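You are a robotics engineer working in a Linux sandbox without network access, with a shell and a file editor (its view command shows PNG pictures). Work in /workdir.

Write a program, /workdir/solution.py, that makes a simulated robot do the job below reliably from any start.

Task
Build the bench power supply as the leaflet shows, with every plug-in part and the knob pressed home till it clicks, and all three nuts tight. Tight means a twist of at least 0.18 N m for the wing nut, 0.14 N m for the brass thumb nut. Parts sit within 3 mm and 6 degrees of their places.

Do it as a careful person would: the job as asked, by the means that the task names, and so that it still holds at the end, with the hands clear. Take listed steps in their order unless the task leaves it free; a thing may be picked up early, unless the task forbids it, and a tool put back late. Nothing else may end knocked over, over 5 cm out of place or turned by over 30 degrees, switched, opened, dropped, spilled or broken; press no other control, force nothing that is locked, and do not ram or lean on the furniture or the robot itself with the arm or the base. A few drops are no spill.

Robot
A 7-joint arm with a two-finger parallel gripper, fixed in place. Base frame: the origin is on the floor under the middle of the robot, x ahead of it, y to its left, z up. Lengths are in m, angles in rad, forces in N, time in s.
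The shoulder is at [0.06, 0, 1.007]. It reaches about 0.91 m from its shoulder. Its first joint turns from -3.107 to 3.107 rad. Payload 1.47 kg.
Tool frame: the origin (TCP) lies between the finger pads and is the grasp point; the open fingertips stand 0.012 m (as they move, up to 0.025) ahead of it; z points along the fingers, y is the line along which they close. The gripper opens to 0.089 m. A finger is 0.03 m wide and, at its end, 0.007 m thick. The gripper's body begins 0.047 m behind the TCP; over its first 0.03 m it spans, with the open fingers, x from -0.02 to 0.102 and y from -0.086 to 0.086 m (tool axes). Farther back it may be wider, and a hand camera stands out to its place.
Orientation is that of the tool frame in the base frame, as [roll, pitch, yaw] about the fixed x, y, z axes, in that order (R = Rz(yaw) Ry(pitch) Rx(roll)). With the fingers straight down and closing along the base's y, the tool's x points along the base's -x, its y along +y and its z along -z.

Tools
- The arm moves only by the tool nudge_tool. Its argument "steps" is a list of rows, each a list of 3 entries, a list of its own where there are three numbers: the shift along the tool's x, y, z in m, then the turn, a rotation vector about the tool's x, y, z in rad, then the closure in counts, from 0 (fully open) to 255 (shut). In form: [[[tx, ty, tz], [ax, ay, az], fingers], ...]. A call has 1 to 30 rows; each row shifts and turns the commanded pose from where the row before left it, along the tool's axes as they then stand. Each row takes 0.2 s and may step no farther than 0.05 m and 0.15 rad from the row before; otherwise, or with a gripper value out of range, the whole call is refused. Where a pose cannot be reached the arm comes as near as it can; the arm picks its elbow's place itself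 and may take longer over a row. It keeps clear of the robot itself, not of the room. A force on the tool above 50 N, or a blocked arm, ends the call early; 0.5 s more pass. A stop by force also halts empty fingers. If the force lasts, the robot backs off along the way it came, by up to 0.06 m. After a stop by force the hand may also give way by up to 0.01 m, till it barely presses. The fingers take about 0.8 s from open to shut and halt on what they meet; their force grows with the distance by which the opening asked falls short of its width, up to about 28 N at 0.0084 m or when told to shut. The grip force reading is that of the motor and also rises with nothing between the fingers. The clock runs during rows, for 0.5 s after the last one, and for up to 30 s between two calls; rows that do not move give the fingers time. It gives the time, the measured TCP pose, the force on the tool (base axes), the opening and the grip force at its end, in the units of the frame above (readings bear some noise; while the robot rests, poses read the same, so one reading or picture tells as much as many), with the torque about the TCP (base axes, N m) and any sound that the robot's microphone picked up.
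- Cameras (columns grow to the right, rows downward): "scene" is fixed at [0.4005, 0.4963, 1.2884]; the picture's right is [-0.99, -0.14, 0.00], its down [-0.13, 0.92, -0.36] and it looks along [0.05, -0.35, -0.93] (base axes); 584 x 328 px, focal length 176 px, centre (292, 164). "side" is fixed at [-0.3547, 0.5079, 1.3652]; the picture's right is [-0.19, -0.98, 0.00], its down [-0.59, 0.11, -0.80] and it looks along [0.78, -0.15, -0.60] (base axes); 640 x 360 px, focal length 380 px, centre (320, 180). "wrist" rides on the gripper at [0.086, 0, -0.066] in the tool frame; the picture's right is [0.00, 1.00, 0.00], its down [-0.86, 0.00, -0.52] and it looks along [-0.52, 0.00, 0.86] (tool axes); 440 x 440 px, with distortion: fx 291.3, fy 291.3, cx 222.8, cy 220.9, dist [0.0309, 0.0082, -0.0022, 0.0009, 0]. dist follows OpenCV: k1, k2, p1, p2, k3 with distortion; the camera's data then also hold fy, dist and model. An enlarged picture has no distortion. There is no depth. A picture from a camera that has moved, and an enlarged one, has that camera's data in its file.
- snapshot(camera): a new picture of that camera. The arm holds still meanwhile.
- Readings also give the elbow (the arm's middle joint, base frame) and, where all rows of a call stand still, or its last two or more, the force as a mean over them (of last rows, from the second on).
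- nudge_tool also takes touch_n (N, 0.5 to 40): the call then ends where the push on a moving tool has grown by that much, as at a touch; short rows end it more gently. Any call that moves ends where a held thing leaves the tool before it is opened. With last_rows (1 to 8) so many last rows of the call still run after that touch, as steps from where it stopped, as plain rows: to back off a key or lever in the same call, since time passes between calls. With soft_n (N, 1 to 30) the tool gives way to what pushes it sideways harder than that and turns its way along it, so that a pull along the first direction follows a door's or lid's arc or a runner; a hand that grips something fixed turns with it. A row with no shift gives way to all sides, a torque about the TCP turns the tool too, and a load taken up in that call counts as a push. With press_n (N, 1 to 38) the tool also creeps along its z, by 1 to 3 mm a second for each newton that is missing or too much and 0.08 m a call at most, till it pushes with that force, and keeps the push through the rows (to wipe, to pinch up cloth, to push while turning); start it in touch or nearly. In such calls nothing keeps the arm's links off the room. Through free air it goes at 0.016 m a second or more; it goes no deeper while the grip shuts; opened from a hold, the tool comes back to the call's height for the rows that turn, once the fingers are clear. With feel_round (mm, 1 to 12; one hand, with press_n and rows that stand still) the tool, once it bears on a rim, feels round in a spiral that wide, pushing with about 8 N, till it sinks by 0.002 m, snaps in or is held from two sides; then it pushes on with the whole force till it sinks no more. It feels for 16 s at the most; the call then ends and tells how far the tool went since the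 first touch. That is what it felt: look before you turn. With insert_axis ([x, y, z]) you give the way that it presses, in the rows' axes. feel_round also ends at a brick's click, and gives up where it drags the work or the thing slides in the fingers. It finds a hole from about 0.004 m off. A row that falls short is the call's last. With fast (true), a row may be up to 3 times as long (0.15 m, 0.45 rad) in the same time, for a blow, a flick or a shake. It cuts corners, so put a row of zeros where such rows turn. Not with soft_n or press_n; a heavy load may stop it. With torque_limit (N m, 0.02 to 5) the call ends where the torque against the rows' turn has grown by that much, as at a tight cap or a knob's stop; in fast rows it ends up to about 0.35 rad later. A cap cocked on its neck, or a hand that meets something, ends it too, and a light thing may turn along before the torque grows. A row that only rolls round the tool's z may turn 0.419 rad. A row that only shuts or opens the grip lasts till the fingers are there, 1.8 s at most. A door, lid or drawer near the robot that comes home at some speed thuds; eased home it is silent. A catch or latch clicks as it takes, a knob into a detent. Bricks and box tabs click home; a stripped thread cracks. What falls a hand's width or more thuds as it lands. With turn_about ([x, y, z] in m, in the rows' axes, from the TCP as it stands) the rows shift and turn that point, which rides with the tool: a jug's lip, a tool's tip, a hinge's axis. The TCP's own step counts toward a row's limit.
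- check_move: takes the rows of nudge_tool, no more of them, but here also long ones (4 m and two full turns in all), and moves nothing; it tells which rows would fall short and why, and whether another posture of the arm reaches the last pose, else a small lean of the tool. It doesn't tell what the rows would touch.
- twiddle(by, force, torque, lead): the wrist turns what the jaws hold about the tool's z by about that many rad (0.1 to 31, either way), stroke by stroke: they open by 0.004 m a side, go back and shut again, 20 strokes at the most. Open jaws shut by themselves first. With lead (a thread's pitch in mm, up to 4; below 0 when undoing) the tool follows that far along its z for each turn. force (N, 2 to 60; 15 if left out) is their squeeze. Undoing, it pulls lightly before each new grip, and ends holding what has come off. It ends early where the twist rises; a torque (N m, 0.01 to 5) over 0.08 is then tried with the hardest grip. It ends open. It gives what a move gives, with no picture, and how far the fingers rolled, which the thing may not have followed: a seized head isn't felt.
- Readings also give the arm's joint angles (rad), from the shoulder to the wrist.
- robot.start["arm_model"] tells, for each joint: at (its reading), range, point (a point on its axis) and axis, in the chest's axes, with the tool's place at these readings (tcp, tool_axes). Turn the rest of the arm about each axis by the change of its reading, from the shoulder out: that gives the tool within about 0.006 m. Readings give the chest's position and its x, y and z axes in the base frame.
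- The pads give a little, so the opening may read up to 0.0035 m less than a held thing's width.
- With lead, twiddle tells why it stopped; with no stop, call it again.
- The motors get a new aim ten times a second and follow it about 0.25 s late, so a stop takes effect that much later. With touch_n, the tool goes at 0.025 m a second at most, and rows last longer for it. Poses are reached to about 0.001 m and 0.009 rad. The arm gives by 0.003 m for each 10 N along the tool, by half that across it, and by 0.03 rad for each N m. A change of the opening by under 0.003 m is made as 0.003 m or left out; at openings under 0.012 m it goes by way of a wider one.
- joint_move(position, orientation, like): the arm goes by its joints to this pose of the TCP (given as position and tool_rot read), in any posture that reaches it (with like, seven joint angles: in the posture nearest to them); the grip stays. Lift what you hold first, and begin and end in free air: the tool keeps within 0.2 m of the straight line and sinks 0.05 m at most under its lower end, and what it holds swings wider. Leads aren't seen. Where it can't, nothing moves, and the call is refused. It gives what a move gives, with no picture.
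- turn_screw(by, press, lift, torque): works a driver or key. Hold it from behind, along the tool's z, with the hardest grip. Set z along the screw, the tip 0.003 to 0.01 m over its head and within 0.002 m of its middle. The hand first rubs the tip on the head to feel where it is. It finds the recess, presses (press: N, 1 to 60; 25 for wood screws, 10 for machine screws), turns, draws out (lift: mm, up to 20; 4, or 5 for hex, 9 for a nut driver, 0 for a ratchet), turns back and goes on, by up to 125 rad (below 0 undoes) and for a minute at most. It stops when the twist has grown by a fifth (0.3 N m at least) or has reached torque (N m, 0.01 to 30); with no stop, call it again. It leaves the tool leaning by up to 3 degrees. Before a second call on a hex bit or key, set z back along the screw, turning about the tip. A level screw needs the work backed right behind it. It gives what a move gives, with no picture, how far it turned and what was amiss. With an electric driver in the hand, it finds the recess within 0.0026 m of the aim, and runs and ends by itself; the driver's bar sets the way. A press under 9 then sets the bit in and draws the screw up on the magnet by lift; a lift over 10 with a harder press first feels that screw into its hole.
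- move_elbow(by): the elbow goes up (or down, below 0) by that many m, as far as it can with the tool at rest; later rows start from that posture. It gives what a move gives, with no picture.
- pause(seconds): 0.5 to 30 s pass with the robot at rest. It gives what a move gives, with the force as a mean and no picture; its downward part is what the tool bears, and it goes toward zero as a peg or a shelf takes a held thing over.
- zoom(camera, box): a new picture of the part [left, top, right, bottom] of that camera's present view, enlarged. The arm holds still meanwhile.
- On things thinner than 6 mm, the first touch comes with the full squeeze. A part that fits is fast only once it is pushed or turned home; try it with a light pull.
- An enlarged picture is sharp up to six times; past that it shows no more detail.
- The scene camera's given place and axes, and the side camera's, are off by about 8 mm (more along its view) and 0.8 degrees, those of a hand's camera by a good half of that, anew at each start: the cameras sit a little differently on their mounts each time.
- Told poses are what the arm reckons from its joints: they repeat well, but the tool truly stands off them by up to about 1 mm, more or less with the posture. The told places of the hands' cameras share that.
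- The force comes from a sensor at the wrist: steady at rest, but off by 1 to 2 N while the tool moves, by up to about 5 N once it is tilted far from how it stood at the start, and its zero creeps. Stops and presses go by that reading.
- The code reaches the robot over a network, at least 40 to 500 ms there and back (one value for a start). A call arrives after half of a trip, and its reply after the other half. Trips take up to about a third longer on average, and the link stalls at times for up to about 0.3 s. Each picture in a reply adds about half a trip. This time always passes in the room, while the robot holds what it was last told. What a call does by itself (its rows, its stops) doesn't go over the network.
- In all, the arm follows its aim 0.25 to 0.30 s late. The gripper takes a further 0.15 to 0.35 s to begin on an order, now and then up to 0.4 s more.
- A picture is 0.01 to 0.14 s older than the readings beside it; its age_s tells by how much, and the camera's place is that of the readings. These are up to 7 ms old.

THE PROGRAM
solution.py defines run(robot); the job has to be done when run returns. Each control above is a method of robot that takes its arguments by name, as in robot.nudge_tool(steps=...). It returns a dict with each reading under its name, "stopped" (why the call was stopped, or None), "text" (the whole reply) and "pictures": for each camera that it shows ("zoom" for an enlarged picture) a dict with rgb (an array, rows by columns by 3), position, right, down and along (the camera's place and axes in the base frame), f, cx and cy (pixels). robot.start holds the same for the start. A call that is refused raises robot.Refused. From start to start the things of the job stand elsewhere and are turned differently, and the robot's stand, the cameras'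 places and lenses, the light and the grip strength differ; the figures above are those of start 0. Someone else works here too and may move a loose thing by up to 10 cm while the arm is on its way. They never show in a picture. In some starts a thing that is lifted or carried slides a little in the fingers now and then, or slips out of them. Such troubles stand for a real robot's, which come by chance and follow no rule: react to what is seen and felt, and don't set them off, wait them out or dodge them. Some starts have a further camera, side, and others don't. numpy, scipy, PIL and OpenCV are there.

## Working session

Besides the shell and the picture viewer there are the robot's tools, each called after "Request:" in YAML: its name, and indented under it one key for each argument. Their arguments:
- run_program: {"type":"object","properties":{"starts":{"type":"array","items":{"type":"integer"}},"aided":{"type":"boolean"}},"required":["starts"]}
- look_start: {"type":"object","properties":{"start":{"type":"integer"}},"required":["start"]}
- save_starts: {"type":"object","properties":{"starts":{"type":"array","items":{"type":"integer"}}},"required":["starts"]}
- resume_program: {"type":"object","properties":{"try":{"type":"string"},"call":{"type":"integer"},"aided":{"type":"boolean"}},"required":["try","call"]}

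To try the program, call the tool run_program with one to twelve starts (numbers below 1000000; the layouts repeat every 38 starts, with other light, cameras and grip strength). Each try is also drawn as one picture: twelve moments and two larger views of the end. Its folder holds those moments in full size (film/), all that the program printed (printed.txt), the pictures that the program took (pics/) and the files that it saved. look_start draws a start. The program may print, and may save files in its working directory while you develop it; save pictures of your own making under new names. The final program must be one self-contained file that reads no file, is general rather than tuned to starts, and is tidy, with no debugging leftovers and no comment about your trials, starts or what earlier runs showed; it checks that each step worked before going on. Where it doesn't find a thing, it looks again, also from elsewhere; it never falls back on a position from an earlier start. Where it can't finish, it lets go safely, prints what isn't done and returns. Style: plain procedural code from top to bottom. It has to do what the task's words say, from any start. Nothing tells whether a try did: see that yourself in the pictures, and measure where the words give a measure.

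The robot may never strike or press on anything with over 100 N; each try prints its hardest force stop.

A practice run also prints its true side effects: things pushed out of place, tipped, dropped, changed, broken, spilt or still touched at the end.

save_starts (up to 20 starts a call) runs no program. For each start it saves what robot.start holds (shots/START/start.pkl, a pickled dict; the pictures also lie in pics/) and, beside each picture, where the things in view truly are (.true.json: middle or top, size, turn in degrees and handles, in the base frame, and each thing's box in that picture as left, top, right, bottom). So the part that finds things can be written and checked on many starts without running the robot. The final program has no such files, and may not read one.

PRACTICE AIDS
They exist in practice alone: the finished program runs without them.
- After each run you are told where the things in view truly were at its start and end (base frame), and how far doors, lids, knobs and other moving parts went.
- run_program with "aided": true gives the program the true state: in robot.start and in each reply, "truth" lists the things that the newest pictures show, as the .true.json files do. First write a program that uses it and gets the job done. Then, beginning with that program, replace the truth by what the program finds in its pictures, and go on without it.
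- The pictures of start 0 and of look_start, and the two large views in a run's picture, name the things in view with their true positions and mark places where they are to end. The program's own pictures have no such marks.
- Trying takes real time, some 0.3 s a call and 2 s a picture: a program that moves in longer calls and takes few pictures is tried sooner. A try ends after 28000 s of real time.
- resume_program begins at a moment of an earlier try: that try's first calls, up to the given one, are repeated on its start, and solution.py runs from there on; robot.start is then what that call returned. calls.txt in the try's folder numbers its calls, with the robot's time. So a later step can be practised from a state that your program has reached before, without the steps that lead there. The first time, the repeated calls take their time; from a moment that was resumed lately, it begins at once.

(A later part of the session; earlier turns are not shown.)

```bash
cd /workdir; cat src/b_models.py
```

```text
# ---------------------------------------------------------------- the kit and the bench
# A part's frame has its origin in the middle of the face it sits on, and its axes as mounted.

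def pins(x, y, places):
    return [box(x, y, (-6, 0), 'steel', at=place) for place in places]


def hole(diameter, z, at=(0, 0), colour='hole'):
    return rod(diameter, (z - 0.05, z + 0.05), colour, at=at, sides=16)


def relay(colour):
    return [box(21, 28, (0, 5), 'black', 0.8), box(21, 28, (5, 34), colour, 1.0),
            box(12.4, 4, (34, 34.8), 'black', at=(0, 9)),
            *pins(5, 1.6, [(-5, 7), (5, 7)]), *pins(1.6, 5.6, [(0, -7)])]


def fuse(colour):
    return [box(29, 9, (0, 19), colour, 0.7), box(29, 10.2, (19, 22), colour, 0.5),
            *pins(8, 1.6, [(-8.5, 0), (8.5, 0)])]


def wing(side):
    ring = [(5, 2.3), (8.9, 2.3), (16, 10.3), (16, 16.7), (10, 16.7), (5, 8.2)]
    return prism([(side * x, -1.5, z) for x, z in ring], [(side * x, 1.5, z) for x, z in ring],
                 'steel')


def kind(solids, colour, symmetry, grips, **more):
    """symmetry: like turns about z (0 if round). grips: closing axis, width, z from and to,
    half breadth of the face that the pads meet, and its x and y if it is off the middle.
    prongs: for a grip's width, the points that a pad has to cover all at once.
    dig: how far the fingertips may bear on what a thin part lies on."""
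    return dict(dict(solids=solids, colour=colour, symmetry=symmetry, grips=grips, holders=[],
                     spins=symmetry == 0, reversible=False, tilts=[], squeeze=OPEN, slack=4.0, dig=0.0,
                     prongs={}, spacing=1.2, sole=()), **more)


RELAY_GRIPS = [('y', 28, 0, 34, 10.5), ('x', 21, 0, 34, 14), ('z', 40.4, 14.2, 14.2, 2)]
FUSE_GRIPS = [('y', 10.2, 0, 22, 14.5), ('x', 29, 0, 22, 4.5), ('z', 28, 8, 8, 1, 7, 0), ('z', 28, 8, 8, 1, -7, 0)]
KINDS = {
    'rubber pad': kind([rod(54, (0, 2.6), 'rubber', 0.4, sides=32), hole(7, 2.6), hole(7, 0)],
                       'rubber', 0, [('x', 54, 0, 2.6, 0)], reversible=True, squeeze=4.0, dig=2.5),
    'transformer': kind([rod(50.2, (0, 4), 'copper', top=58.2, sides=32),
                         rod(58.2, (4, 24), 'copper', sides=32),
                         rod(58.2, (24, 28), 'copper', top=50.2, sides=32),
                         rod(28, (-0.05, 28.05), 'core')],
                        'copper', 0, [('x', 58.2, 4, 24, 0), ('z', 28, 14, 14, 25)],
                        reversible=True),
    'clamp disc': kind([rod(48, (0, 2), 'black', sides=32), rod(47.4, (2, 6), 'steel', 0.3, sides=32),
                        hole(7, 6), hole(7, 0)], 'steel', 0, [('x', 48, 0, 6, 0)]),
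    'wing nut': kind([rod(13.6, (0, 8.5), 'steel', 0.5), hole(6.5, 0), hole(6.5, 8.5),
                      wing(-1), wing(1)],
                     'steel', 2, [('y', 3, 13, 16.7, 13), ('z', 16.7, 8.3, 8.3, 2),
                                  ('x', 31.6, 10.3, 16.7, 0, 0, -1.5), ('y', 13.6, 0, 8.5, 0),
                                  ('z', 8.5, 4.2, 4.2, 4)],
                     spins=True, prongs={16.7: [(-11, 0, 16.7), (11, 0, 16.7)]}),
    'capacitor': kind([rod(22.8, (0, 1.1), 'blue', top=25), rod(25, (1.1, 2), 'blue'),
                       rod(25.04, (2, 6.1), 'steel'), rod(25, (6.1, 30.8), 'blue'),
                       rod(25.04, (30.8, 35), 'yellow'), rod(25, (35, 41), 'blue'),
                       rod(25, (41, 42), 'blue', top=23), rod(19.7, (42, 42.3), 'steel')],
                      'blue', 0, [('x', 25, 2, 41, 0), ('z', 42.3, 21, 21, 9)]),
    'rectifier': kind([box(28, 28, (0, 11), 'black', 0.8), box(28, 28, (11, 14), 'steel'),
                       *[box(1.6, 28, (14, 30), 'steel', at=(x, 0))
                         for x in np.linspace(-13.2, 13.2, 6)],
                       *pins(6, 1.6, [(-8, -8), (8, -8), (-8, 8), (8, 8)])],
                      'steel', 2, [('x', 28, 0, 30, 14), ('y', 28, 0, 30, 14), ('z', 36, 12, 12, 7)]),
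    'terminal block': kind([box(13, 31, (0, 23), 'green', 0.7),
                            *pins(2, 2, [(0, -10), (0, 0), (0, 10)]),
                            *[rod(5.6, (23, 23.3), 'steel', at=(0, y), sides=12) for y in (-10, 0, 10)]],
                           'green', 2, [('x', 13, 0, 23, 15.5), ('y', 31, 0, 23, 6.5), ('z', 29.3, 8.6, 8.6, 1)],
                           holders=[(345, 30)]),
    'regulator card': kind([box(12, 60, (0, 10), 'black', 0.3),
                            box(1.6, 58, (10, 52.2), 'card', at=(-4, 0)),
                            box(9.2, 26, (18.3, 50.8), 'black', 0.3, at=(1.4, 13.9)),
                            *[box(7.3, 9, (39.3, 49.1), 'blue', 0.7, at=(0.45, y)) for y in (-8.1, -20.1)],
                            box(7.3, 9, (20.3, 30), 'yellow', 0.7, at=(0.45, -15)),
                            *pins(1.6, 17, [(0, 14)]), *pins(1.6, 27, [(0, -13)])],
                           'card', 1, [('x', 10.8, 22, 50.8, 8, 0.6, 7), ('y', 60, 0, 10, 5),
                                       ('y', 51.5, 39.3, 49.1, 3.6, 0.5, 1.15), ('y', 58, 10, 52.2, 0.8, -4, 0)],
                           holders=[(345, 130)]),
    'orange relay': kind(relay('orange'), 'orange', 1, RELAY_GRIPS, slack=6.8),
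    'white relay': kind(relay('white'), 'white', 1, RELAY_GRIPS, slack=6.8),
    'purple relay': kind(relay('purple'), 'purple', 1, RELAY_GRIPS, slack=6.8),
    'red fuse': kind(fuse('red'), 'red', 2, FUSE_GRIPS, slack=6.8, holders=[(-200, 90), (-200, 145)]),
    'yellow fuse': kind(fuse('yellow'), 'yellow', 2, FUSE_GRIPS, slack=6.8, holders=[(-200, 90), (-200, 145)]),
    'spacer': kind([rod(14, (0, 35), 'white', 0.7), hole(5.8, 0), hole(5.8, 35)], 'white', 0,
                   [('x', 14, 0, 35, 0), ('z', 35, 17.5, 17.5, 5)], reversible=True),
    'meter panel': kind([box(180, 40, (0, 6), 'black'), box(52, 28, (6, 13), 'white', 0.5, at=(-22, 0)),
                         box(44, 20, (13, 13.05), 'display', at=(-22, 0)),
                         rod(11.6, (6, 8), 'steel', at=(34, 0), sides=12),
                         rod(6, (8, 17.3), 'steel', 0.7, at=(34, 0), sides=16),
                         hole(6.3, 6, (-75, 0)), hole(6.3, 6, (75, 0))],
                        'display', 1, [('y', 40, 0, 6, 20)], mark=(-22, 0, 13),
                        spacing=2.5, sole=lattice(np.arange(-84, 85, 4), [-12, 12], [0])),
    'knob': kind([rod(22.1, (0, 10.5), 'red'), rod(22.1, (10.5, 14.5), 'red'),
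                  rod(22.1, (14.5, 17), 'red', top=19), hole(6.5, 0)],
                 'red', 0, [('x', 22.1, 0, 15, 0), ('z', 17, 8.5, 8.5, 8)]),
    'thumb nut': kind([rod(13.1, (0, 2.9), 'brass'), rod(18.3, (2.9, 3.4), 'brass', top=19.4),
                       rod(19.4, (3.4, 12.5), 'brass'), rod(19.4, (12.5, 13), 'brass', top=18.3),
                       hole(6.8, 0), hole(5.6, 13)],
                      'brass', 0, [('x', 19.8, 3, 12, 0), ('z', 13, 6.5, 6.5, 5)], tilts=[(0, 0.78, 0.62)]),
}

# The leaflet's steps in their order: the part, its seat, how it is fixed, and how far above its
# seat it meets its stud or socket.
LEAFLET = [
    ('rubber pad', (-97, 209, 12), 'slide', 45), ('transformer', (-97, 209, 14.6), 'slide', 42.4),
    ('clamp disc', (-97, 209, 42.6), 'slide', 14.4), ('wing nut', (-97, 209, 48.6), 'screw', 8.4),
    ('capacitor', (20, 216, 12), 'plug', 12.2), ('capacitor', (64, 216, 12), 'plug', 12.2),
    ('rectifier', (-30, 216, 20), 'plug', 8),
    ('terminal block', (116, 132, 20), 'plug', 8), ('regulator card', (114, 206, 20), 'plug', 8),
    ('orange relay', (-12, 158, 20), 'plug', 8), ('white relay', (26, 158, 20), 'plug', 8),
    ('purple relay', (64, 158, 20), 'plug', 8),
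    ('yellow fuse', (-62, 144, 20), 'plug', 8), ('red fuse', (-108, 144, 20), 'plug', 8),
    ('spacer', (-75, 100, 12), 'slide', 47), ('spacer', (75, 100, 12), 'slide', 47),
    ('meter panel', (0, 100, 47), 'slide', 12),
    ('thumb nut', (-75, 100, 53), 'screw', 6), ('thumb nut', (75, 100, 53), 'screw', 6),
    ('knob', (34, 100, 55), 'plug', 9.3),
]

BOARD_MIDDLE = np.array([0.0, 162.3, 12.0])
SOCKETS = [
    *[box(26.8, 33.8, (12, 28), 'black', at=(x, 158)) for x in (-12, 26, 64)],
    *[box(34.8, 14.8, (12, 28), 'black', at=(x, 144)) for x in (-108, -62)],
    box(33.8, 33.8, (12, 28), 'ivory', at=(-30, 216)),
    box(17.9, 65.9, (12, 28), 'ivory', at=(114, 206)),
    box(18.8, 36.8, (12, 28), 'card', at=(116, 132)),
    *[rod(31.2, (12, 24.2), 'mirror', at=(x, 216)) for x in (20, 64)],
    *[hole(28.7, 24.2, (x, 216), 'mirror') for x in (20, 64)],
    *[rod(4.9, (12, 59), 'mirror', 1.0, at=(x, 100), sides=12) for x in (-75, 75)],
    rod(5.9, (12, 57), 'mirror', 1.0, at=(-97, 209), sides=12),
]
BOARD = [box(268, 170, (0, 10), 'steel', at=BOARD_MIDDLE[:2]),
         box(262, 164, (10, 12), 'board', at=BOARD_MIDDLE[:2])]
HOLDERS = [
    *[box(27, 34, (0, 8), 'black', at=(x, 215)) for x in (200, 260, 320)],
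    *[box(35, 15, (0, 8), 'black', at=(-200, y)) for y in (90, 145)],
    box(19, 37, (0, 8), 'black', at=(345, 30)), box(34, 34, (0, 8), 'black', at=(-265, 210)),
    box(18, 66, (0, 8), 'black', at=(345, 130)),
]
RESTS = [
    *[box(20, 8, (0, 6), 'wood', at=(x, y)) for x in (-124, 124) for y in (73, 251.5)],
    *[box(8, 20, (0, 6), 'wood', at=(x, y)) for x in (-139, 139) for y in (86, 238.5)],
    *[rod(5.5, (0, 10), 'wood', at=(x, 69), sides=8) for x in (187, 241)],
    *[rod(30, (0, 10), 'wood', at=(-340, y)) for y in (30, 210)],
    *[rod(5.5, (10, 18), 'wood', at=(-340, y), sides=8) for y in (30, 210)],
    *[box(12.4, 36, (0, 10), 'wood', at=(x, 0)) for x in (-50, 50)],
]
DESK_TOP = -11.0
GROUND = [box(1310, 600, (-30, DESK_TOP - 0.1), 'wood', at=(211, 218)),
          box(872, 590, (-20, DESK_TOP), 'mat', at=(-2, 217)),
          box(792, 305, (DESK_TOP, -0.1), 'wood', at=(0, 108.5)),
          box(786, 299, (-1, 0), 'plate', at=(0, 108.5))]
FURNITURE = [
    prism([(-214, 277, -11), (214, 277, -11), (214, 430, -11), (-214, 430, -11)],
          [(-214, 423, 255), (214, 423, 255), (214, 430, 255), (-214, 430, 255)], 'any'),
    box(296, 230, (-11, 80), 'any', at=(378, 392)),
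    box(210, 210, (-11, 82), 'any', at=(-333, 407)),
    box(190, 215, (-11, 28), 'any', at=(600, 100)), box(300, 300, (-11, 36), 'any', at=(572, -237)),
    box(240, 260, (-11, 150), 'any', at=(600, -240)), box(1400, 40, (-11, 900), 'any', at=(100, 530)),
]


def make_shape(solids, spacing, samples=450, sole=()):
    """Solids with samples of their edges and of their coloured faces. The sole holds further
    points on which a long shape may rest."""
    corners = np.vstack([np.vstack([s['low'], s['high']]) for s in solids])
    middle = (corners.min(0) + corners.max(0)) / 2
    area = np.linalg.norm(face_samples(solids, 5)[1], axis=1).sum()
    points, areas, colours = face_samples(solids, np.sqrt(area / samples))
    shown = np.isin(colours, MATERIALS) & ~inside(solids, points + 4.2 * unit(areas))
    edges = edge_samples(solids, spacing)
    hull = np.vstack([edges[::len(edges) // 90 + 1, :3], corners[::len(corners) // 70 + 1], *sole])
    return dict(solids=solids, edges=edges, corners=corners, middle=middle,
                radius=np.linalg.norm(corners - middle, axis=1).max(),
                hull=hull, body=hull[hull[:, 2] > -0.1],
                faces=(points[shown].astype('f4'), areas[shown].astype('f4'),
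                       np.array([MATERIALS.index(c) for c in colours[shown]])))


def make_parts():
    """One record for each part of the leaflet; its pose is None until it has been found."""
    shapes = {name: {**info, **make_shape(info['solids'], info['spacing'], sole=info['sole'])}
              for name, info in KINDS.items()}
    return [dict(name=name, shape=shapes[name], seat=frame(seat), fixing=fixing, entry=entry,
                 pose=None, last=np.zeros(3), failed=[], misfits=[], shifts=0, misses=0, searches=0,
                 sought=False, placed=False, done=False)
            for name, seat, fixing, entry in LEAFLET]


def middle_of(part):
    return apply(part['pose'], part['shape']['middle'])


def lose(part, place):
    """Notes that the part is no longer known to be anywhere, and where it was last."""
    part.update(pose=None, last=place, placed=False, sought=False)


def solids_of(parts):
    return [s for p in parts if p['pose'] is not None for s in moved(p['shape']['solids'], p['pose'])]


def others(job, part=None):
    return [p for p in job['parts'] if p is not part and p is not job['held']]


def fixtures(job):
    return HOLDERS + RESTS + moved(BOARD + SOCKETS, job['board'])


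# ---------------------------------------------------------------- the hand

LENS = frame((86.45, 0, -66.25), np.array([[0, 1, 0], [-0.8563, 0, -0.5165], [-0.5165, 0, 0.8563]]).T)


def tip_depth(gap):
    """How far the fingertips stand ahead of the TCP."""
    return 25.0 - 0.0108 * (gap / 2 - 9.8) ** 2


def finger_solids(gap):
    tip, solids = tip_depth(gap), []
    for side in (-1, 1):
        solids += [box(32, 8, (tip - 40, tip + 0.5), 'any', at=(0, side * (gap / 2 + 3.5))),
                   box(19, 8, (tip - 45, tip - 7), 'any', at=(0, side * (gap / 2 + 10.5))),
                   box(30, 45, (-80, tip - 39), 'any', at=(0, side * (gap / 2 + 24)))]
    return solids


def finger_points(width, gap):
    """Points round the fingers as they close from this gap on a thing of this width."""
    tip = max(tip_depth(width), tip_depth(gap))
    pad = np.linspace(width / 2 + 0.7, gap / 2 + 7, 5)
    back = gap / 2 + np.array([10.5, 13.5])
    one = np.vstack([
        lattice(np.linspace(-13.5, 13.5, 10), pad, [tip]),
        lattice([-15.5, 15.5], pad, tip - np.array([2, 5, 8, 12, 16, 21, 27, 33, 39])),
        lattice([-7, -2, 2, 7], back, [tip - 8]),
        lattice([-8.5, 8.5], back, tip - np.array([11, 17, 24, 32])),
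        *[lattice([-14, 0, 14], [gap / 2 + y], [tip - z])
          for y, z in ((10, 39), (17, 41), (23, 47), (30, 51), (37, 53), (44, 55))]])
    return np.vstack([one, one * [1, -1, 1]])


BODY_POINTS = np.vstack([
    lattice(np.linspace(-23, 23, 5), np.linspace(-48, 48, 9), [-47]),
    *[lattice([-x, x], np.linspace(-48, 48, 9), [z]) for x, z in ((27, -62), (30, -80), (36, -115))],
    lattice([-54, -42], [-18, -6, 6, 18], [-79, -100, -121]),
    *[lattice([x], [-12, 0, 12], [z])
      for x, z in ((74, -76), (84, -67), (94, -61), (101, -72), (108, -83), (60, -92), (48, -102))],
    *[lattice([50 * np.cos(a)], [50 * np.sin(a)], [-150, -190]) for a in np.arange(12) * np.pi / 6]])
SIGHT_POINTS = LENS[:3, 3] + np.linspace(0.1, 0.85, 16)[:, None] * ((0, 0, 14) - LENS[:3, 3])


# ---------------------------------------------------------------- room to move

MAP_CORNER = np.array([-620.0, -300.0])
MAP_SIZE = (860, 1340)
MARGINS = (0.7, 1.5, 3.0, 5.0)


def draw_heights(heights, solids):
    for s in solids:
        corners = np.vstack([s['low'], s['high']])[:, :2] - MAP_CORNER
        x0, y0 = np.maximum(np.floor(corners.min(0)).astype(int), 0)
        x1, y1 = np.minimum(np.ceil(corners.max(0)).astype(int) + 1, MAP_SIZE[::-1])
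        if x1 <= x0 or y1 <= y0:
            continue
        x, y = np.meshgrid(np.arange(x0, x1) + MAP_CORNER[0], np.arange(y0, y1) + MAP_CORNER[1])
        top, bottom = np.full(x.shape, 1e4), np.full(x.shape, -1e4)
        for (nx, ny, nz), offset in zip(s['normals'], s['offsets']):
            level = (offset + 0.3 * np.hypot(nx, ny) - nx * x - ny * y) / (nz if abs(nz) > 1e-6 else 1e-6)
            top, bottom = (np.minimum(top, level), bottom) if nz >= -1e-6 else (top, np.maximum(bottom, level))
        patch = heights[y0:y1, x0:x1]
        patch[:] = np.where(top >= bottom, np.maximum(patch, top), patch)
    return heights


def widen(heights, margin):
    reach = int(np.ceil(margin))
    x, y = np.meshgrid(*[np.arange(-reach, reach + 1)] * 2)
    return cv2.dilate(heights, (np.hypot(x, y) <= margin + 0.35).astype('u1'))


def height_maps(job, part=None):
    """The height of all things but this part and the held one, widened by each of the margins."""
    heights = draw_heights(job['ground'].copy(), fixtures(job) + solids_of(others(job, part)) + job['felt'])
    return {margin: widen(heights, margin) for margin in (*MARGINS, 9.0)}


def cell(x, y):
    left, front = (MAP_CORNER - 0.5).tolist()
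    return (np.clip(y - front, 0, MAP_SIZE[0] - 1).astype('i4') * MAP_SIZE[1]
            + np.clip(x - left, 0, MAP_SIZE[1] - 1).astype('i4'))


def height_at(heights, points):
    return heights.take(cell(points[..., 0], points[..., 1]))


def headroom(heights, poses, points):
    """How far the points could sink, at each of the poses, before they touch."""
    x, y, z = (np.asarray(poses, 'f4')[..., i, :] @ np.vstack([points.T, np.ones(len(points))]).astype('f4')
               for i in range(3))
    return (z - heights.take(cell(x, y))).min(-1)
```

```bash
cd /workdir; python - <<'EOF'
import glob,os,cv2,numpy as np
ns=[753,755,761,767,777,779,785,789,797,799,805,812,813,823,836,838,854,867,869,873,875,897,899,945,956,958,964,968,976,978,985,992,993,1006,1020,1021]
S=240; ims=[]
for n in ns:
    f=glob.glob(f'runs/038_start79/pics/{n:03d}_zoom.png')[0]
    im=cv2.resize(cv2.imread(f),(S,S),interpolation=cv2.INTER_AREA); cv2.putText(im,str(n),(2,14),0,0.5,(0,0,0),3); cv2.putText(im,str(n),(2,14),0,0.5,(0,255,255),1); ims.append(im)
cv2.imwrite('tmp/t.png',np.vstack([np.hstack(ims[i:i+6]) for i in range(0,len(ims),6)]))
EOF
```

```text
(no output)
```

View /workdir/tmp/t.png

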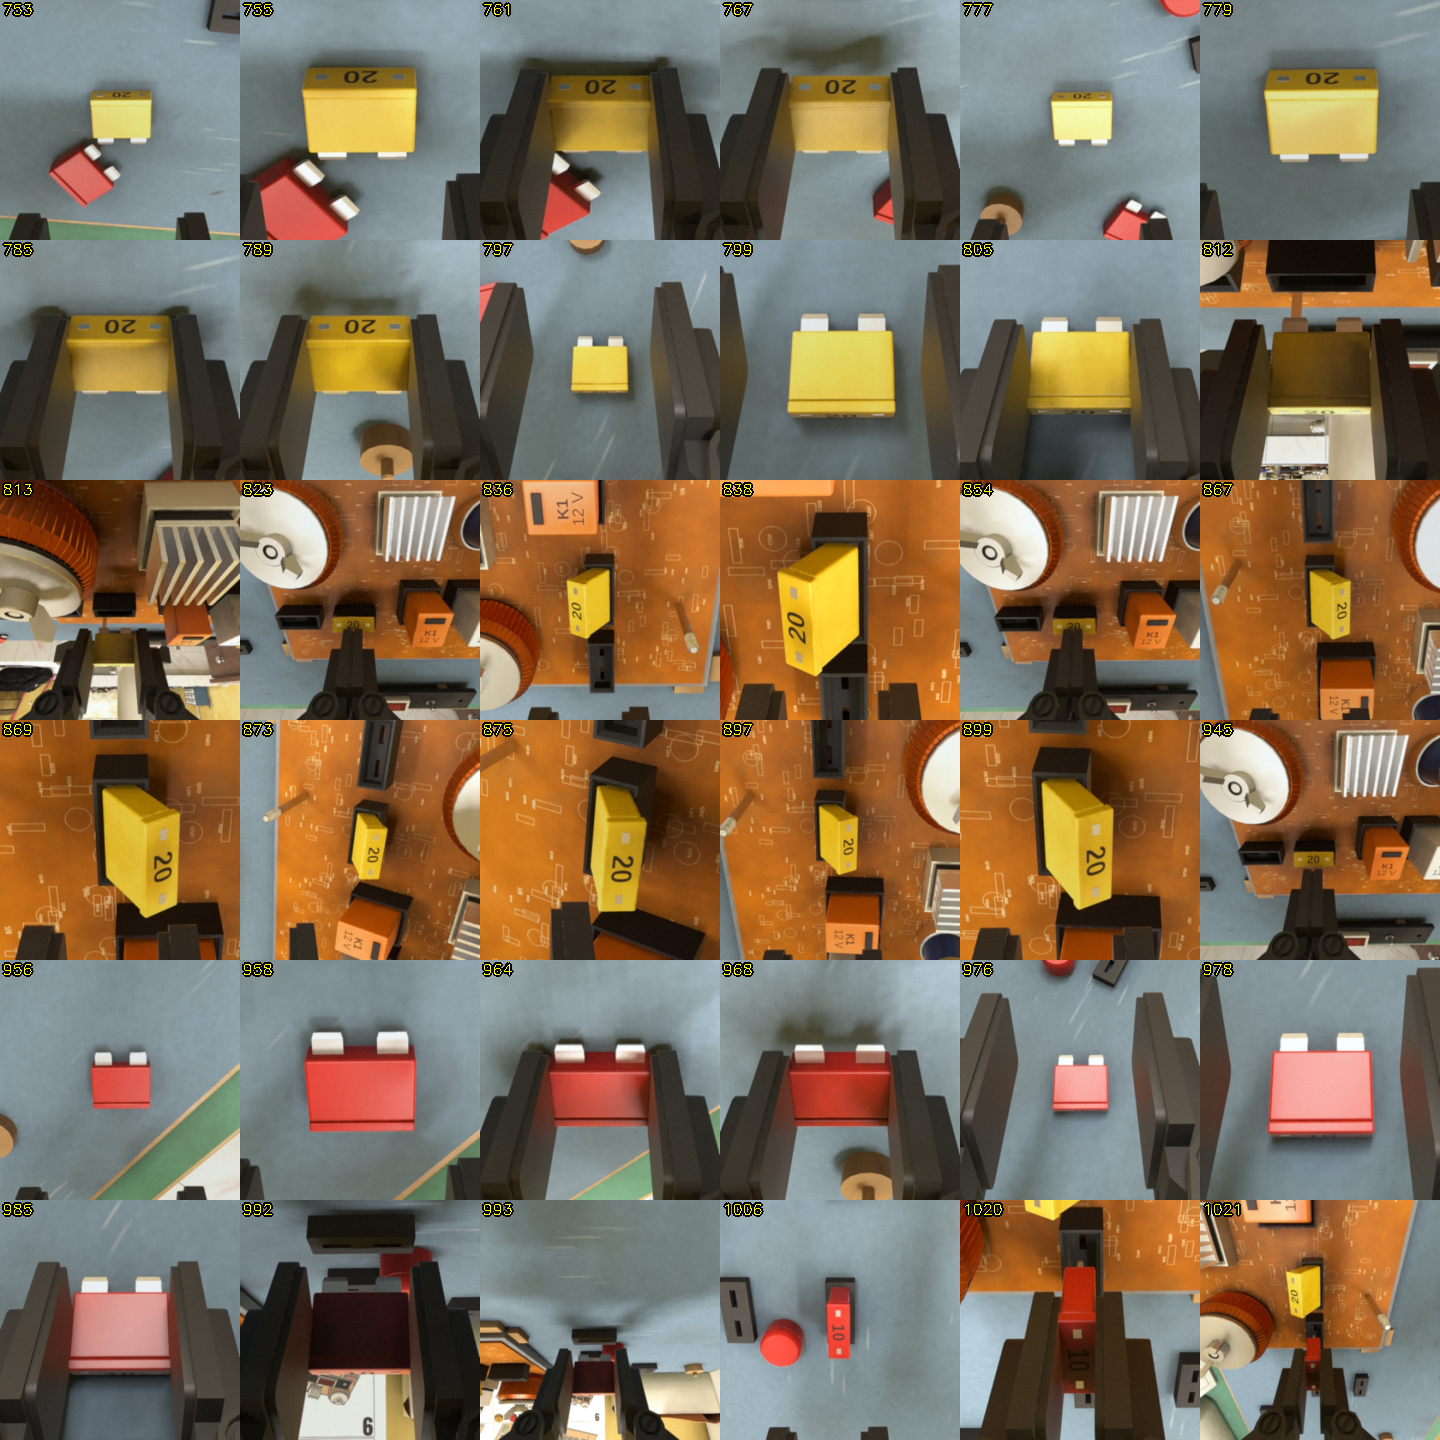

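```bash
cd /workdir; cat src/y_debug.py | sed -n 1,69p | grep -n "def debug_move" -A8; ls runs/*/log.txt | wc -l; echo "pushed stats (high, clicks):"; grep -h "  pushed" runs/0[23]*/log.txt | awk '{print $NF}' | sort | uniq -c; grep "  pushed" runs/0[123]*/log.txt | awk '$NF==0' | cut -c1-120; echo; grep -h -i "move" runs/03[34]*/log.txt | head -12
```

```text
22:def debug_move(m):
23-    debug(' move', m['part']['name'], m['purpose'], '%.2f' % m['risk'], debug_lean(m['tool']), debug_lean(m['end']), 'w', m['width'], 'drop', m['drop'], m['gaps'], 'tcp in part', apply(inverse(m['part']['pose']), m['tool'][:3, 3]), 'to', m['pose'][:3, 3])
24-def debug_rep(job, tag):
25-    r = job['reply']; t = tool_pose(job)
26-    debug('  ', tag, (t @ job['in_hand'] if job['held'] else t)[:3, 3], 'aim', (job['aim'] - t)[:3, 3], r['ft_force'], r['wrist_torque'], r['finger_gap'], [l[:60] for l in r['text'].split('\n')[10:] if not l.startswith(('chest', 'joint', 'elbow'))])
27-def debug_shot(tag, view, shape, pose, screens=(), whole=True):
28-    size = 220
29-    c, d = project(view, apply(pose, shape['middle'])); h = shape['radius'] * 1.3 * view['f'] / d
30-    if whole: c, h = np.array([220, 220]), 220
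125
pushed stats (high, clicks):
      1 0
     14 1
runs/025_start11/log.txt: 890   pushed -2.99 0

  45  move rubber pad mount 0.08 0 0 w 54 drop 4.0 [61. 61.] tcp in part [ 0.    0.   20.14] to [-97.1  208.88  12.04]
  49  move rubber pad mount 0.08 0 0 w 54 drop 4.0 [61. 61.] tcp in part [ 0.   -0.   20.14] to [-97.1  208.88  12.04]
  71  move transformer mount 0.02 0 0 w 58.2 drop 0.0 [65.2 65.2] tcp in part [ 0.    0.   23.98] to [-97.1  208.88  14.64]
  77  move transformer mount 0.02 0 0 w 58.2 drop 0.0 [65.2 65.2] tcp in part [ 0.    0.   23.98] to [-97.1  208.88  14.64]
  98  move clamp disc mount 0.08 0 0 w 48 drop 4.0 [55. 55.] tcp in part [ 0.    0.   20.77] to [-97.09 208.88  42.64]
 104  move clamp disc mount 0.08 0 0 w 48 drop 4.0 [55. 55.] tcp in part [ 0.    0.   20.77] to [-97.09 208.88  42.64]
 125  move wing nut shift 0.26 0 0 w 16.7 drop 0.0 [23.7 23.7] tcp in part [-7.09 20.27  8.3 ] to [-372.72  111.09    6.76]
 131  move wing nut shift 0.26 0 0 w 16.7 drop 0.0 [23.7 23.7] tcp in part [-6.22 20.56  8.3 ] to [-372.72  111.09    6.76]
 147  move wing nut turn 0.32 59h 30l w 31.6 drop 5.5 [38.6 38.6] tcp in part [-5.55 18.35 25.3 ] to [-366.    116.      0.05]
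 153  move wing nut turn 0.29 59h 30l w 31.6 drop 5.5 [38.6 38.6] tcp in part [-6.47 18.04 25.3 ] to [-366.    116.      0.05]
 168  move wing nut mount 0.02 0 0 w 3 drop 0.0 [10. 10.] tcp in part [ 0.    0.   35.49] to [-97.08 208.88  57.04]
 174  move wing nut mount 0.01 0 0 w 3 drop 0.0 [10. 10.] tcp in part [ 0.    0.   35.49] to [-97.08 208.88  57.04]
```

```bash
cd /workdir; cat src/d_find.py
```

```text
# ---------------------------------------------------------------- finding a shape by its colours

# How each material looks, from shade to gleam, in a picture where the plate is PLATE.
PLATE = np.array([125.0, 145.0, 165.0])
LOOKS = {
    'plate': [(42, 48, 53), (125, 145, 165), (160, 184, 205)],
    'mat': [(42, 58, 46), (108, 152, 128), (135, 190, 158)],
    'wood': [(75, 56, 36), (200, 159, 109), (250, 208, 150)],
    'board': [(80, 48, 20), (197, 120, 46), (222, 133, 30), (150, 88, 22), (175, 112, 64), (235, 160, 98)],
    'black': [(48, 36, 26), (12, 11, 9), (50, 50, 50), (106, 103, 103)],
    'hole': [(10, 9, 7), (40, 36, 22), (100, 96, 88)],
    'core': [(110, 42, 5), (60, 18, 3), (18, 15, 13), (88, 84, 87)],
    'white': [(66, 67, 62), (130, 125, 110), (162, 158, 147), (255, 250, 244), (310, 310, 305)],
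    'ivory': [(100, 70, 40), (147, 125, 90), (230, 225, 207), (290, 288, 275), (130, 125, 105)],
    'steel': [(45, 45, 42), (120, 112, 92), (190, 180, 160), (330, 330, 330), (200, 205, 210),
              (95, 110, 120), (50, 60, 62)],
    'red': [(65, 28, 29), (142, 38, 34), (255, 72, 60), (190, 78, 78), (255, 110, 105), (295, 190, 190)],
    'display': [(65, 28, 29), (142, 38, 34), (255, 72, 60), (255, 110, 105), (150, 70, 72), (165, 105, 112),
                (225, 135, 140), (215, 165, 175), (255, 250, 250)],
    'rubber': [(65, 28, 22), (188, 90, 76), (235, 130, 115)],
    'copper': [(79, 51, 41), (45, 24, 12), (95, 39, 9), (193, 87, 27), (260, 165, 95)],
    'orange': [(85, 46, 30), (180, 104, 68), (150, 80, 32), (280, 165, 72), (300, 190, 95), (275, 220, 172),
               (250, 184, 132), (318, 166, 44), (287, 140, 21), (122, 53, 6)],
    'yellow': [(88, 74, 32), (230, 202, 110), (268, 243, 97), (305, 270, 155), (245, 236, 170),
               (240, 238, 138), (365, 293, 60), (232, 189, 50), (110, 88, 18)],
    'brass': [(48, 33, 8), (62, 62, 28), (90, 80, 38), (215, 162, 48), (250, 195, 66), (290, 260, 115),
              (330, 330, 270), (257, 241, 131), (293, 220, 67), (236, 160, 15)],
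    'green': [(32, 54, 35), (60, 97, 63), (110, 198, 108), (120, 202, 128), (160, 240, 170)],
    'card': [(30, 48, 26), (55, 106, 69), (95, 155, 108), (120, 165, 138)],
    'blue': [(27, 41, 58), (43, 68, 105), (66, 108, 184), (90, 132, 208), (138, 175, 238)],
    'purple': [(36, 29, 47), (75, 57, 96), (156, 104, 200), (172, 106, 220), (175, 128, 215), (215, 170, 250)],
}
MATERIALS = list(LOOKS)
BACKGROUNDS = ('wood', 'mat', 'plate', 'board')


def likelihoods(gain):
    """For 32 levels of red, green and blue, the log-likelihood of each material, in tenths."""
    levels = lattice(*[np.arange(32) * 8 + 3.5] * 3)[:, [1, 0, 2]].T
    terms = np.vstack([levels, np.sum(levels ** 2, 0), np.ones(32 ** 3)]).astype('f4')
    table = []
    for looks in LOOKS.values():
        chain = np.vstack([np.linspace(a, b, int(np.abs(np.subtract(a, b)).max() / 9) + 2)
                           for a, b in zip(looks, looks[1:])])
        chain = np.minimum(chain * gain, 252)
        spread = 5.5 + 0.03 * chain.max(1, keepdims=True)
        factors = np.c_[-2 * chain, np.ones(len(chain)), np.sum(chain ** 2, 1)] / spread ** 2
        table.append(-5 * (factors.astype('f4') @ terms).min(0))
    return np.clip(np.round(table), -80, 0).astype('i1')


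def silhouette(view, solid):
    """The corners, in pixels, of as much of a solid as lies before the camera, or None."""
    corners = np.vstack([solid['low'], solid['high']])
    depth = (corners - view['camera'][:3, 3]) @ view['camera'][:3, 2] - 15
    front, back = depth > 0, depth <= 0
    if front.any():
        share = (depth[front, None] / (depth[front, None] - depth[back]))[..., None]
        cuts = corners[front, None] * (1 - share) + corners[back] * share
        pixels = project(view, np.vstack([corners[front], cuts.reshape(-1, 3)]))[0]
        if (pixels.max(0) > 0).all() and (pixels.min(0) < view['rgb'].shape[1::-1]).all():
            return cv2.convexHull(np.round(pixels).astype('i4'))
    return None


def paint(view, picture, solids, value):
    for corners in (silhouette(view, solid) for solid in solids):
        if corners is not None:
            cv2.fillConvexPoly(picture, corners, value)
    return picture


def explain(view, explained, mask, colour):
    """Notes that this colour is to be expected in and round the mask."""
    at = np.flatnonzero(cv2.dilate(mask, np.ones((5, 5))))
    fits = view['table'][MATERIALS.index(colour), view['levels'].flat[at]] if colour in LOOKS else -10
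    explained.flat[at] = np.maximum(explained.flat[at], fits)


def read_colours(job, view):
    """Sets the view's colour table, for the exposure that the bench's own surfaces show."""
    ground = np.full(view['rgb'].shape[:2], 255, 'u1')
    for solid in GROUND + moved(BOARD, job['board']):
        paint(view, ground, [solid], MATERIALS.index(solid['colour']))
    sight = np.zeros_like(ground)
    sight[1:-1, 1:-1] = 1
    paint(view, sight, view['screens'], 0)
    tone, ratios = blurred(view['rgb']), [np.ones(1)]
    for name in BACKGROUNDS:
        shown = tone[::3, ::3][(ground + 1)[::3, ::3] * sight[::3, ::3] == MATERIALS.index(name) + 1]
        ratio = shown / LOOKS[name][1] / job['cast']
        ratios.append(ratio[ratio.max(1) < 1.3 * ratio.min(1), 1])
    gain = job['cast'] * np.median(np.concatenate(ratios))
    table, levels = likelihoods(gain), (tone.astype('u2') // 8) @ np.array([1024, 32, 1], 'u2')
    view.update(table=table, levels=levels, sight=sight,
                bare=np.where(ground == 255, -3, np.maximum(table.max(0) - 25, -40)[levels]))
    for name in BACKGROUNDS:
        explain(view, view['bare'], (ground == MATERIALS.index(name)).astype('u1'), name)


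def expect(job, view, solids):
    """Sets, for each pixel, how well the bench and these solids explain it."""
    if 'table' not in view:
        read_colours(job, view)
    view['explained'] = view['bare'].copy()
    for colour in {s['colour'] for s in solids}:
        mask = paint(view, np.zeros_like(view['sight']), [s for s in solids if s['colour'] == colour], 1)
        if mask.any():
            explain(view, view['explained'], mask, colour)


def evidence(view, points, materials):
    """How much each point's pixel speaks for its material, and whether it is in sight."""
    pixels = project(view, points)[0] + 0.5
    height, width = view['levels'].shape
    at = (np.clip(pixels[..., 1], 0, height - 1).astype('i4') * width
          + np.clip(pixels[..., 0], 0, width - 1).astype('i4'))
    fits = view['table'].take(view['levels'].take(at) + materials * np.int32(32 ** 3))
    return np.maximum(fits - view['explained'].take(at), -25) * np.float32(0.1), view['sight'].take(at)


def colour_scores(shape, poses, views):
    """The evidence over the shape's silhouette at each pose, and the silhouette's area (mm2)."""
    own_points, own_areas, materials = shape['faces']
    turned = np.swapaxes(poses[:, :3, :3], 1, 2).astype('f4')
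    points, areas = own_points @ turned + poses[:, None, :3, 3].astype('f4'), own_areas @ turned
    score = area = count = 0.0
    for view in views:
        rays = view['camera'][:3, 3].astype('f4') - points
        facing = np.einsum('ijk,ijk->ij', areas, rays) * view['range'] ** 2
        facing /= np.linalg.norm(rays.mean(1, keepdims=True), axis=2) ** 3
        value, in_sight = evidence(view, points, materials)
        weight = np.maximum(facing, 0) * in_sight
        if len(poses) == 1:
            eye = apply(inverse(poses[0]), view['camera'][:3, 3])
            weight *= ~hidden(shape['solids'], own_points + 0.1 * unit(own_areas), eye)
        score, area, count = score + weight * value, area + weight, count + in_sight
    count = np.maximum(count, 1)
    return np.sum(score / count, 1), np.sum(area / count, 1)


def jiggle(poses, centre, shifts, turns):
    """Copies of each pose, shifted at random and turned at random about the shape's centre."""
    random = np.random.default_rng(int(abs(poses.sum()) * 1e3))
    poses = np.repeat(poses[:, None], 24, 1)
    sizes = random.uniform(0.2, 1, (*poses.shape[:2], 1)) * (np.arange(24) > 0)[:, None]
    spin = Rotation.from_rotvec((random.normal(size=(*poses.shape[:2], 3)) * sizes
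                                 * np.radians(turns)).reshape(-1, 3)).as_matrix()
    pivots = poses[..., :3, :3] @ centre + poses[..., :3, 3]
    poses[..., :3, :3] = spin.reshape(*poses.shape[:2], 3, 3) @ poses[..., :3, :3]
    poses[..., :3, 3] = (pivots + random.normal(size=pivots.shape) * sizes * shifts
                         - poses[..., :3, :3] @ centre)
    return poses


def climb(poses, centre, score, shifts, turns, rounds=12):
    """Random hill climbing from each of the poses."""
    for size in np.geomspace(1, 0.2, rounds):
        tries = jiggle(poses, centre, np.multiply(shifts, size), np.multiply(turns, size))
        scores = score(tries.reshape(-1, 4, 4)).reshape(len(poses), -1)
        poses = tries[np.arange(len(poses)), scores.argmax(1)]
    return poses, scores.max(1)


def resting_turns(shape):
    """One rotation for each side that the shape can rest on, the upright one first."""
    ups = [(0, 0, 1), (0, 0, -1), (0, 1, 0), (1, 0, 0), (0, -1, 0), (-1, 0, 0)]
    ups = ups[:{0: 3, 1: 6, 2: 4}[shape['symmetry']]]
    turns = [np.eye(3), turn((1, 0, 0), 180), *[swing(up, UP) for up in ups[2:]]]
    return turns[:1] + turns[2:] if shape['reversible'] else turns


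def likely_places(shape, views, floor, low, high):
    """Up to four places within the bounds where the shape's main colour is seen."""
    xs, ys = np.arange(low[0], high[0], 2.0), np.arange(low[1], high[1], 2.0)
    grid = lattice(xs, ys, [0])
    grid[:, 2] = height_at(floor[0], grid) + min(shape['radius'] / 2, 14)
    total, count = np.zeros(len(grid)), 0.5
    for view in views:
        value, in_sight = evidence(view, grid, MATERIALS.index(shape['colour']))
        total, count = total + np.maximum(value, -0.3) * in_sight, count + in_sight
    heat = cv2.GaussianBlur((total / count).reshape(len(ys), len(xs)), (0, 0), min(shape['radius'] / 5, 6))
    peaks = np.flatnonzero((heat == cv2.dilate(heat, np.ones((13, 13)))) & (heat > max(0.1, 0.3 * heat.max())))
    return grid[peaks[np.argsort(-heat.flat[peaks])[:4]]]


def seeing(views, point):
    return [v for v in views if within(v, project(v, point)[0], -30)
            and not hidden(FURNITURE, point[None], v['camera'][:3, 3])]


def resting_scores(shape, poses, views, floor):
    """The colour evidence, less a penalty for sinking into the floor or floating over it."""
    gap = np.maximum(-headroom(floor[0], poses, shape['body']), headroom(floor[1], poses, shape['hull']))
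    return colour_scores(shape, poses, views)[0] - np.maximum(gap - 1, 0) * shape['radius'] * 2


def flat_poses(shape, place, views, floor):
    """The likely poses of a shape that lies flat near a place, as score, side and pose."""
    def score(poses):
        return resting_scores(shape, poses, views, floor)

    starts, sides, mark = [], [], np.array(shape.get('mark', shape['middle']))
    for side, rest in enumerate(resting_turns(shape) + [swing(up, UP) for up in shape['tilts']]):
        yaws = range(0, 360, 20) if shape['symmetry'] or abs(rest[2, 2]) < 0.9 else [0]
        poses = np.array([frame(place + (x, y, 0), turn(UP, yaw) @ rest) @ frame(-mark)
                          for yaw in yaws for x in (-6, 0, 6) for y in (-6, 0, 6)])
        poses[:, 2, 3] -= headroom(floor[0], poses, shape['body'])
        scores = score(poses).reshape(len(yaws), 9)
        best = scores.max(1)
        peaks = np.flatnonzero((best >= np.roll(best, 1)) & (best >= np.roll(best, -1)))
        for i in sorted(peaks, key=lambda i: -best[i])[:4]:
            starts.append(poses[9 * i + scores[i].argmax()])
            sides.append(side)
    poses, scores = climb(np.array(starts), mark, score, 3.0, (0, 0, 10), 7)
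    return list(zip(scores, sides, poses))


def in_holder(pose):
    return pose[2, 2] > 0.95 and inside(HOLDERS, apply(pose, [(0, 0, -4)])).any()


def bearing_points(shape, pose):
    """The points that a shape may rest on; in a holder its pins bear nothing."""
    return shape['body' if in_holder(pose) else 'hull']


def at_rest(shape, pose, floor, flat):
    """A belief that the shape stays on what is under it, and with the same side up if it is flat."""
    points = bearing_points(shape, pose)
    under = height_at(floor[0], apply(pose, points))

    def belief(other):
        gap = (apply(other, points)[:, 2] - under).min()
        return np.r_[3 * gap / np.hypot(1, gap / 6), (other[2, :3] - pose[2, :3]) * 1000 * flat]
    return belief


def merit(shape, pose, views, screens, flat=True):
    """Colour and edge evidence for a pose, as shares of what could be had, and in all."""
    score, area = np.ravel(colour_scores(shape, pose[None], views))
    confirmed, length = edge_support(shape, pose, views, screens)
    colour, edges = score / (area + 1) / 2.5, confirmed / (length + 1)
    size = min(area, 3300) ** 0.5 * (confirmed / len(views)) ** 0.25
    return dict(pose=pose, colour=colour, edges=edges, flat=flat, glimpsed=length < 2 * shape['radius'],
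                total=size * (colour + 0.3) * (edges if flat else edges - 0.045))


def refine(shape, start, views, floor, screens, flat):
    """The pose that a rough one leads to, lying flat or leaning."""
    def score(poses):
        return resting_scores(shape, poses, views, floor)

    pose = climb(start[None], shape['middle'], score, 2.0, (0, 0, 4) if flat else 5, 7)[0][0]
    pose = fit_edges(shape, pose, views, (1.8, 1.2, 0.9, 0.7) if flat else (3, 2.2, 1.6, 1.2, 0.9, 0.7),
                     screens, at_rest(shape, pose, floor, flat))
    return merit(shape, pose, views, screens, flat)


def leanings(shape, pose):
    """The pose, tipped by a good bit in each of four ways."""
    middle = apply(pose, shape['middle'])
    along = unit(pose[:3, 2] * [1, 1, 0] if abs(pose[2, 2]) < 0.7 else pose[:3, 0] * [1, 1, 0])
    return [frame(middle, turn(axis, angle)) @ frame(-middle) @ pose
            for axis in (along, np.cross(UP, along)) for angle in (-24, 24)]


def swivelled(job, part, pose, views):
    """Fits of a lying part from the yaws that its edges suggest; a stubby one's colours tell little."""
    shape, middle = part['shape'], apply(pose, part['shape']['middle'])
    views, screens = seeing(views, middle) or views, screens_round(job, part, middle)
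    poses = np.array([frame(middle, turn(UP, yaw)) @ frame(-middle) @ pose for yaw in range(0, 360, 8)])
    shifts = lattice(*[np.arange(-10, 11) * 0.4] * 2, [0])
    scores = sum(scan_edges(shape, poses, shifts, view, screens) for view in views[-3:])
    best = scores.max(1)
    peaks = np.flatnonzero((best >= np.roll(best, 1)) & (best >= np.roll(best, -1)))
    starts = [shifted(poses[i], shifts[scores[i].argmax()]) for i in peaks[np.argsort(-best[peaks])[:5]]]
    fits = [fit_edges(shape, start, views, (1.2, 0.9, 0.7), screens, at_rest(shape, start, job['floor'], True))
            for start in starts]
    return [merit(shape, fit, views, screens) for fit in fits]


def laid_flat(job, shape, pose, eye):
    """The pose, levelled and moved along the line of sight till it lies on the bare ground."""
    middle, side = apply(pose, shape['middle']), pose[:3, np.abs(pose[2, :3]).argmax()]
    axes = swing(side * np.sign(side[2]) + 1e-9, UP) @ pose[:3, :3]
    height = height_at(job['ground'], middle) - ((shape['corners'] - shape['middle']) @ axes[2]).min()
    return frame(eye + (middle - eye) * (height - eye[2]) / (middle - eye)[2], axes) @ frame(-shape['middle'])


def floor_of(job):
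    """The height of the fixed things and the fitted parts, narrowed and widened a little."""
    heights = draw_heights(job['ground'].copy(), fixtures(job) + solids_of(p for p in job['parts'] if p['done']))
    return -widen(-heights, 1.5), widen(heights, 1.5)


def near(solids, point, distance):
    return [s for s in solids if np.max(s['normals'] @ point - s['offsets']) < distance]


def screens_round(job, part, point):
    return near(FURNITURE + fixtures(job) + solids_of(others(job, part)), point, 45)


def rate(job, part, pose, views, flat=True):
    """What merit() makes of the part once it has been fitted from this rough pose."""
    middle = apply(pose, part['shape']['middle'])
    return refine(part['shape'], pose, seeing(views, middle) or views, job['floor'],
                  screens_round(job, part, middle), flat)


def expect_others(job, part, views):
    known = fixtures(job) + solids_of(others(job, part)) + FURNITURE
    for view in views:
        expect(job, view, known)


def flat_fits(job, part, places, views):
    """Fits of the part from the likeliest of its poses that lie flat near the places."""
    shape, found = part['shape'], []
    for number, place in enumerate(places):
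        found += [(score, (number, side), pose)
                  for score, side, pose in flat_poses(shape, place, seeing(views, place) or views, job['floor'])]
    found.sort(key=lambda f: -f[0])
    fits, tried = [], []
    for score, side, pose in found:
        if score > max(0, 0.5 * found[0][0]) and tried.count(side) < 2 and len(tried) < 9:
            fits.append(rate(job, part, pose, views))
            tried += [side] * (1 if shape['symmetry'] else 2)
    return fits


def varied(job, part, fits, views):
    """The fits, and more from the best of them: swivelled, laid on the ground and leaning."""
    shape, rated = part['shape'], sorted(fits, key=lambda r: -r['total'])
    lying = [r for r in rated[:4] if abs(r['pose'][2, 2]) < 0.3]
    if lying and shape['spins'] and rated[0]['edges'] < 0.85:
        rated = sorted(rated + swivelled(job, part, lying[0]['pose'], views), key=lambda r: -r['total'])
    for first in rated[:4]:
        if first['total'] > 0.7 * rated[0]['total'] and not (in_holder(first['pose']) and first['edges'] > 0.6):
            low = laid_flat(job, shape, first['pose'], np.mean([view['camera'][:3, 3] for view in views], 0))
            rated += [rate(job, part, low, views)] if (first['pose'] - low)[2, 3] > 1.5 else []
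            tipped = leanings(shape, first['pose']) if rated[0]['edges'] < 0.68 else []
            rated += [rate(job, part, pose, views, False) for pose in (first['pose'], *tipped)]
    return rated


def find_part(job, part, views, low, high):
    """The best pose of a part within the bounds, as merit() gives it, or None. A poor fit is
    tried anew from the places round it."""
    shape = part['shape']
    expect_others(job, part, views)
    fits = flat_fits(job, part, likely_places(shape, views, job['floor'], low, high), views)
    if part['pose'] is not None and seeing(views, middle_of(part)):
        fits.append(rate(job, part, part['pose'], views))
    best = max(varied(job, part, fits, views), key=lambda r: r['total'], default=None)
    if best and best['edges'] < 0.55:
        places = apply(best['pose'], shape.get('mark', shape['middle'])) + lattice([-8, 8], [-8, 8], [0])
        fits = [best, *varied(job, part, flat_fits(job, part, places, views), views)]
        best = max(fits, key=lambda r: r['total'])
    return best
```

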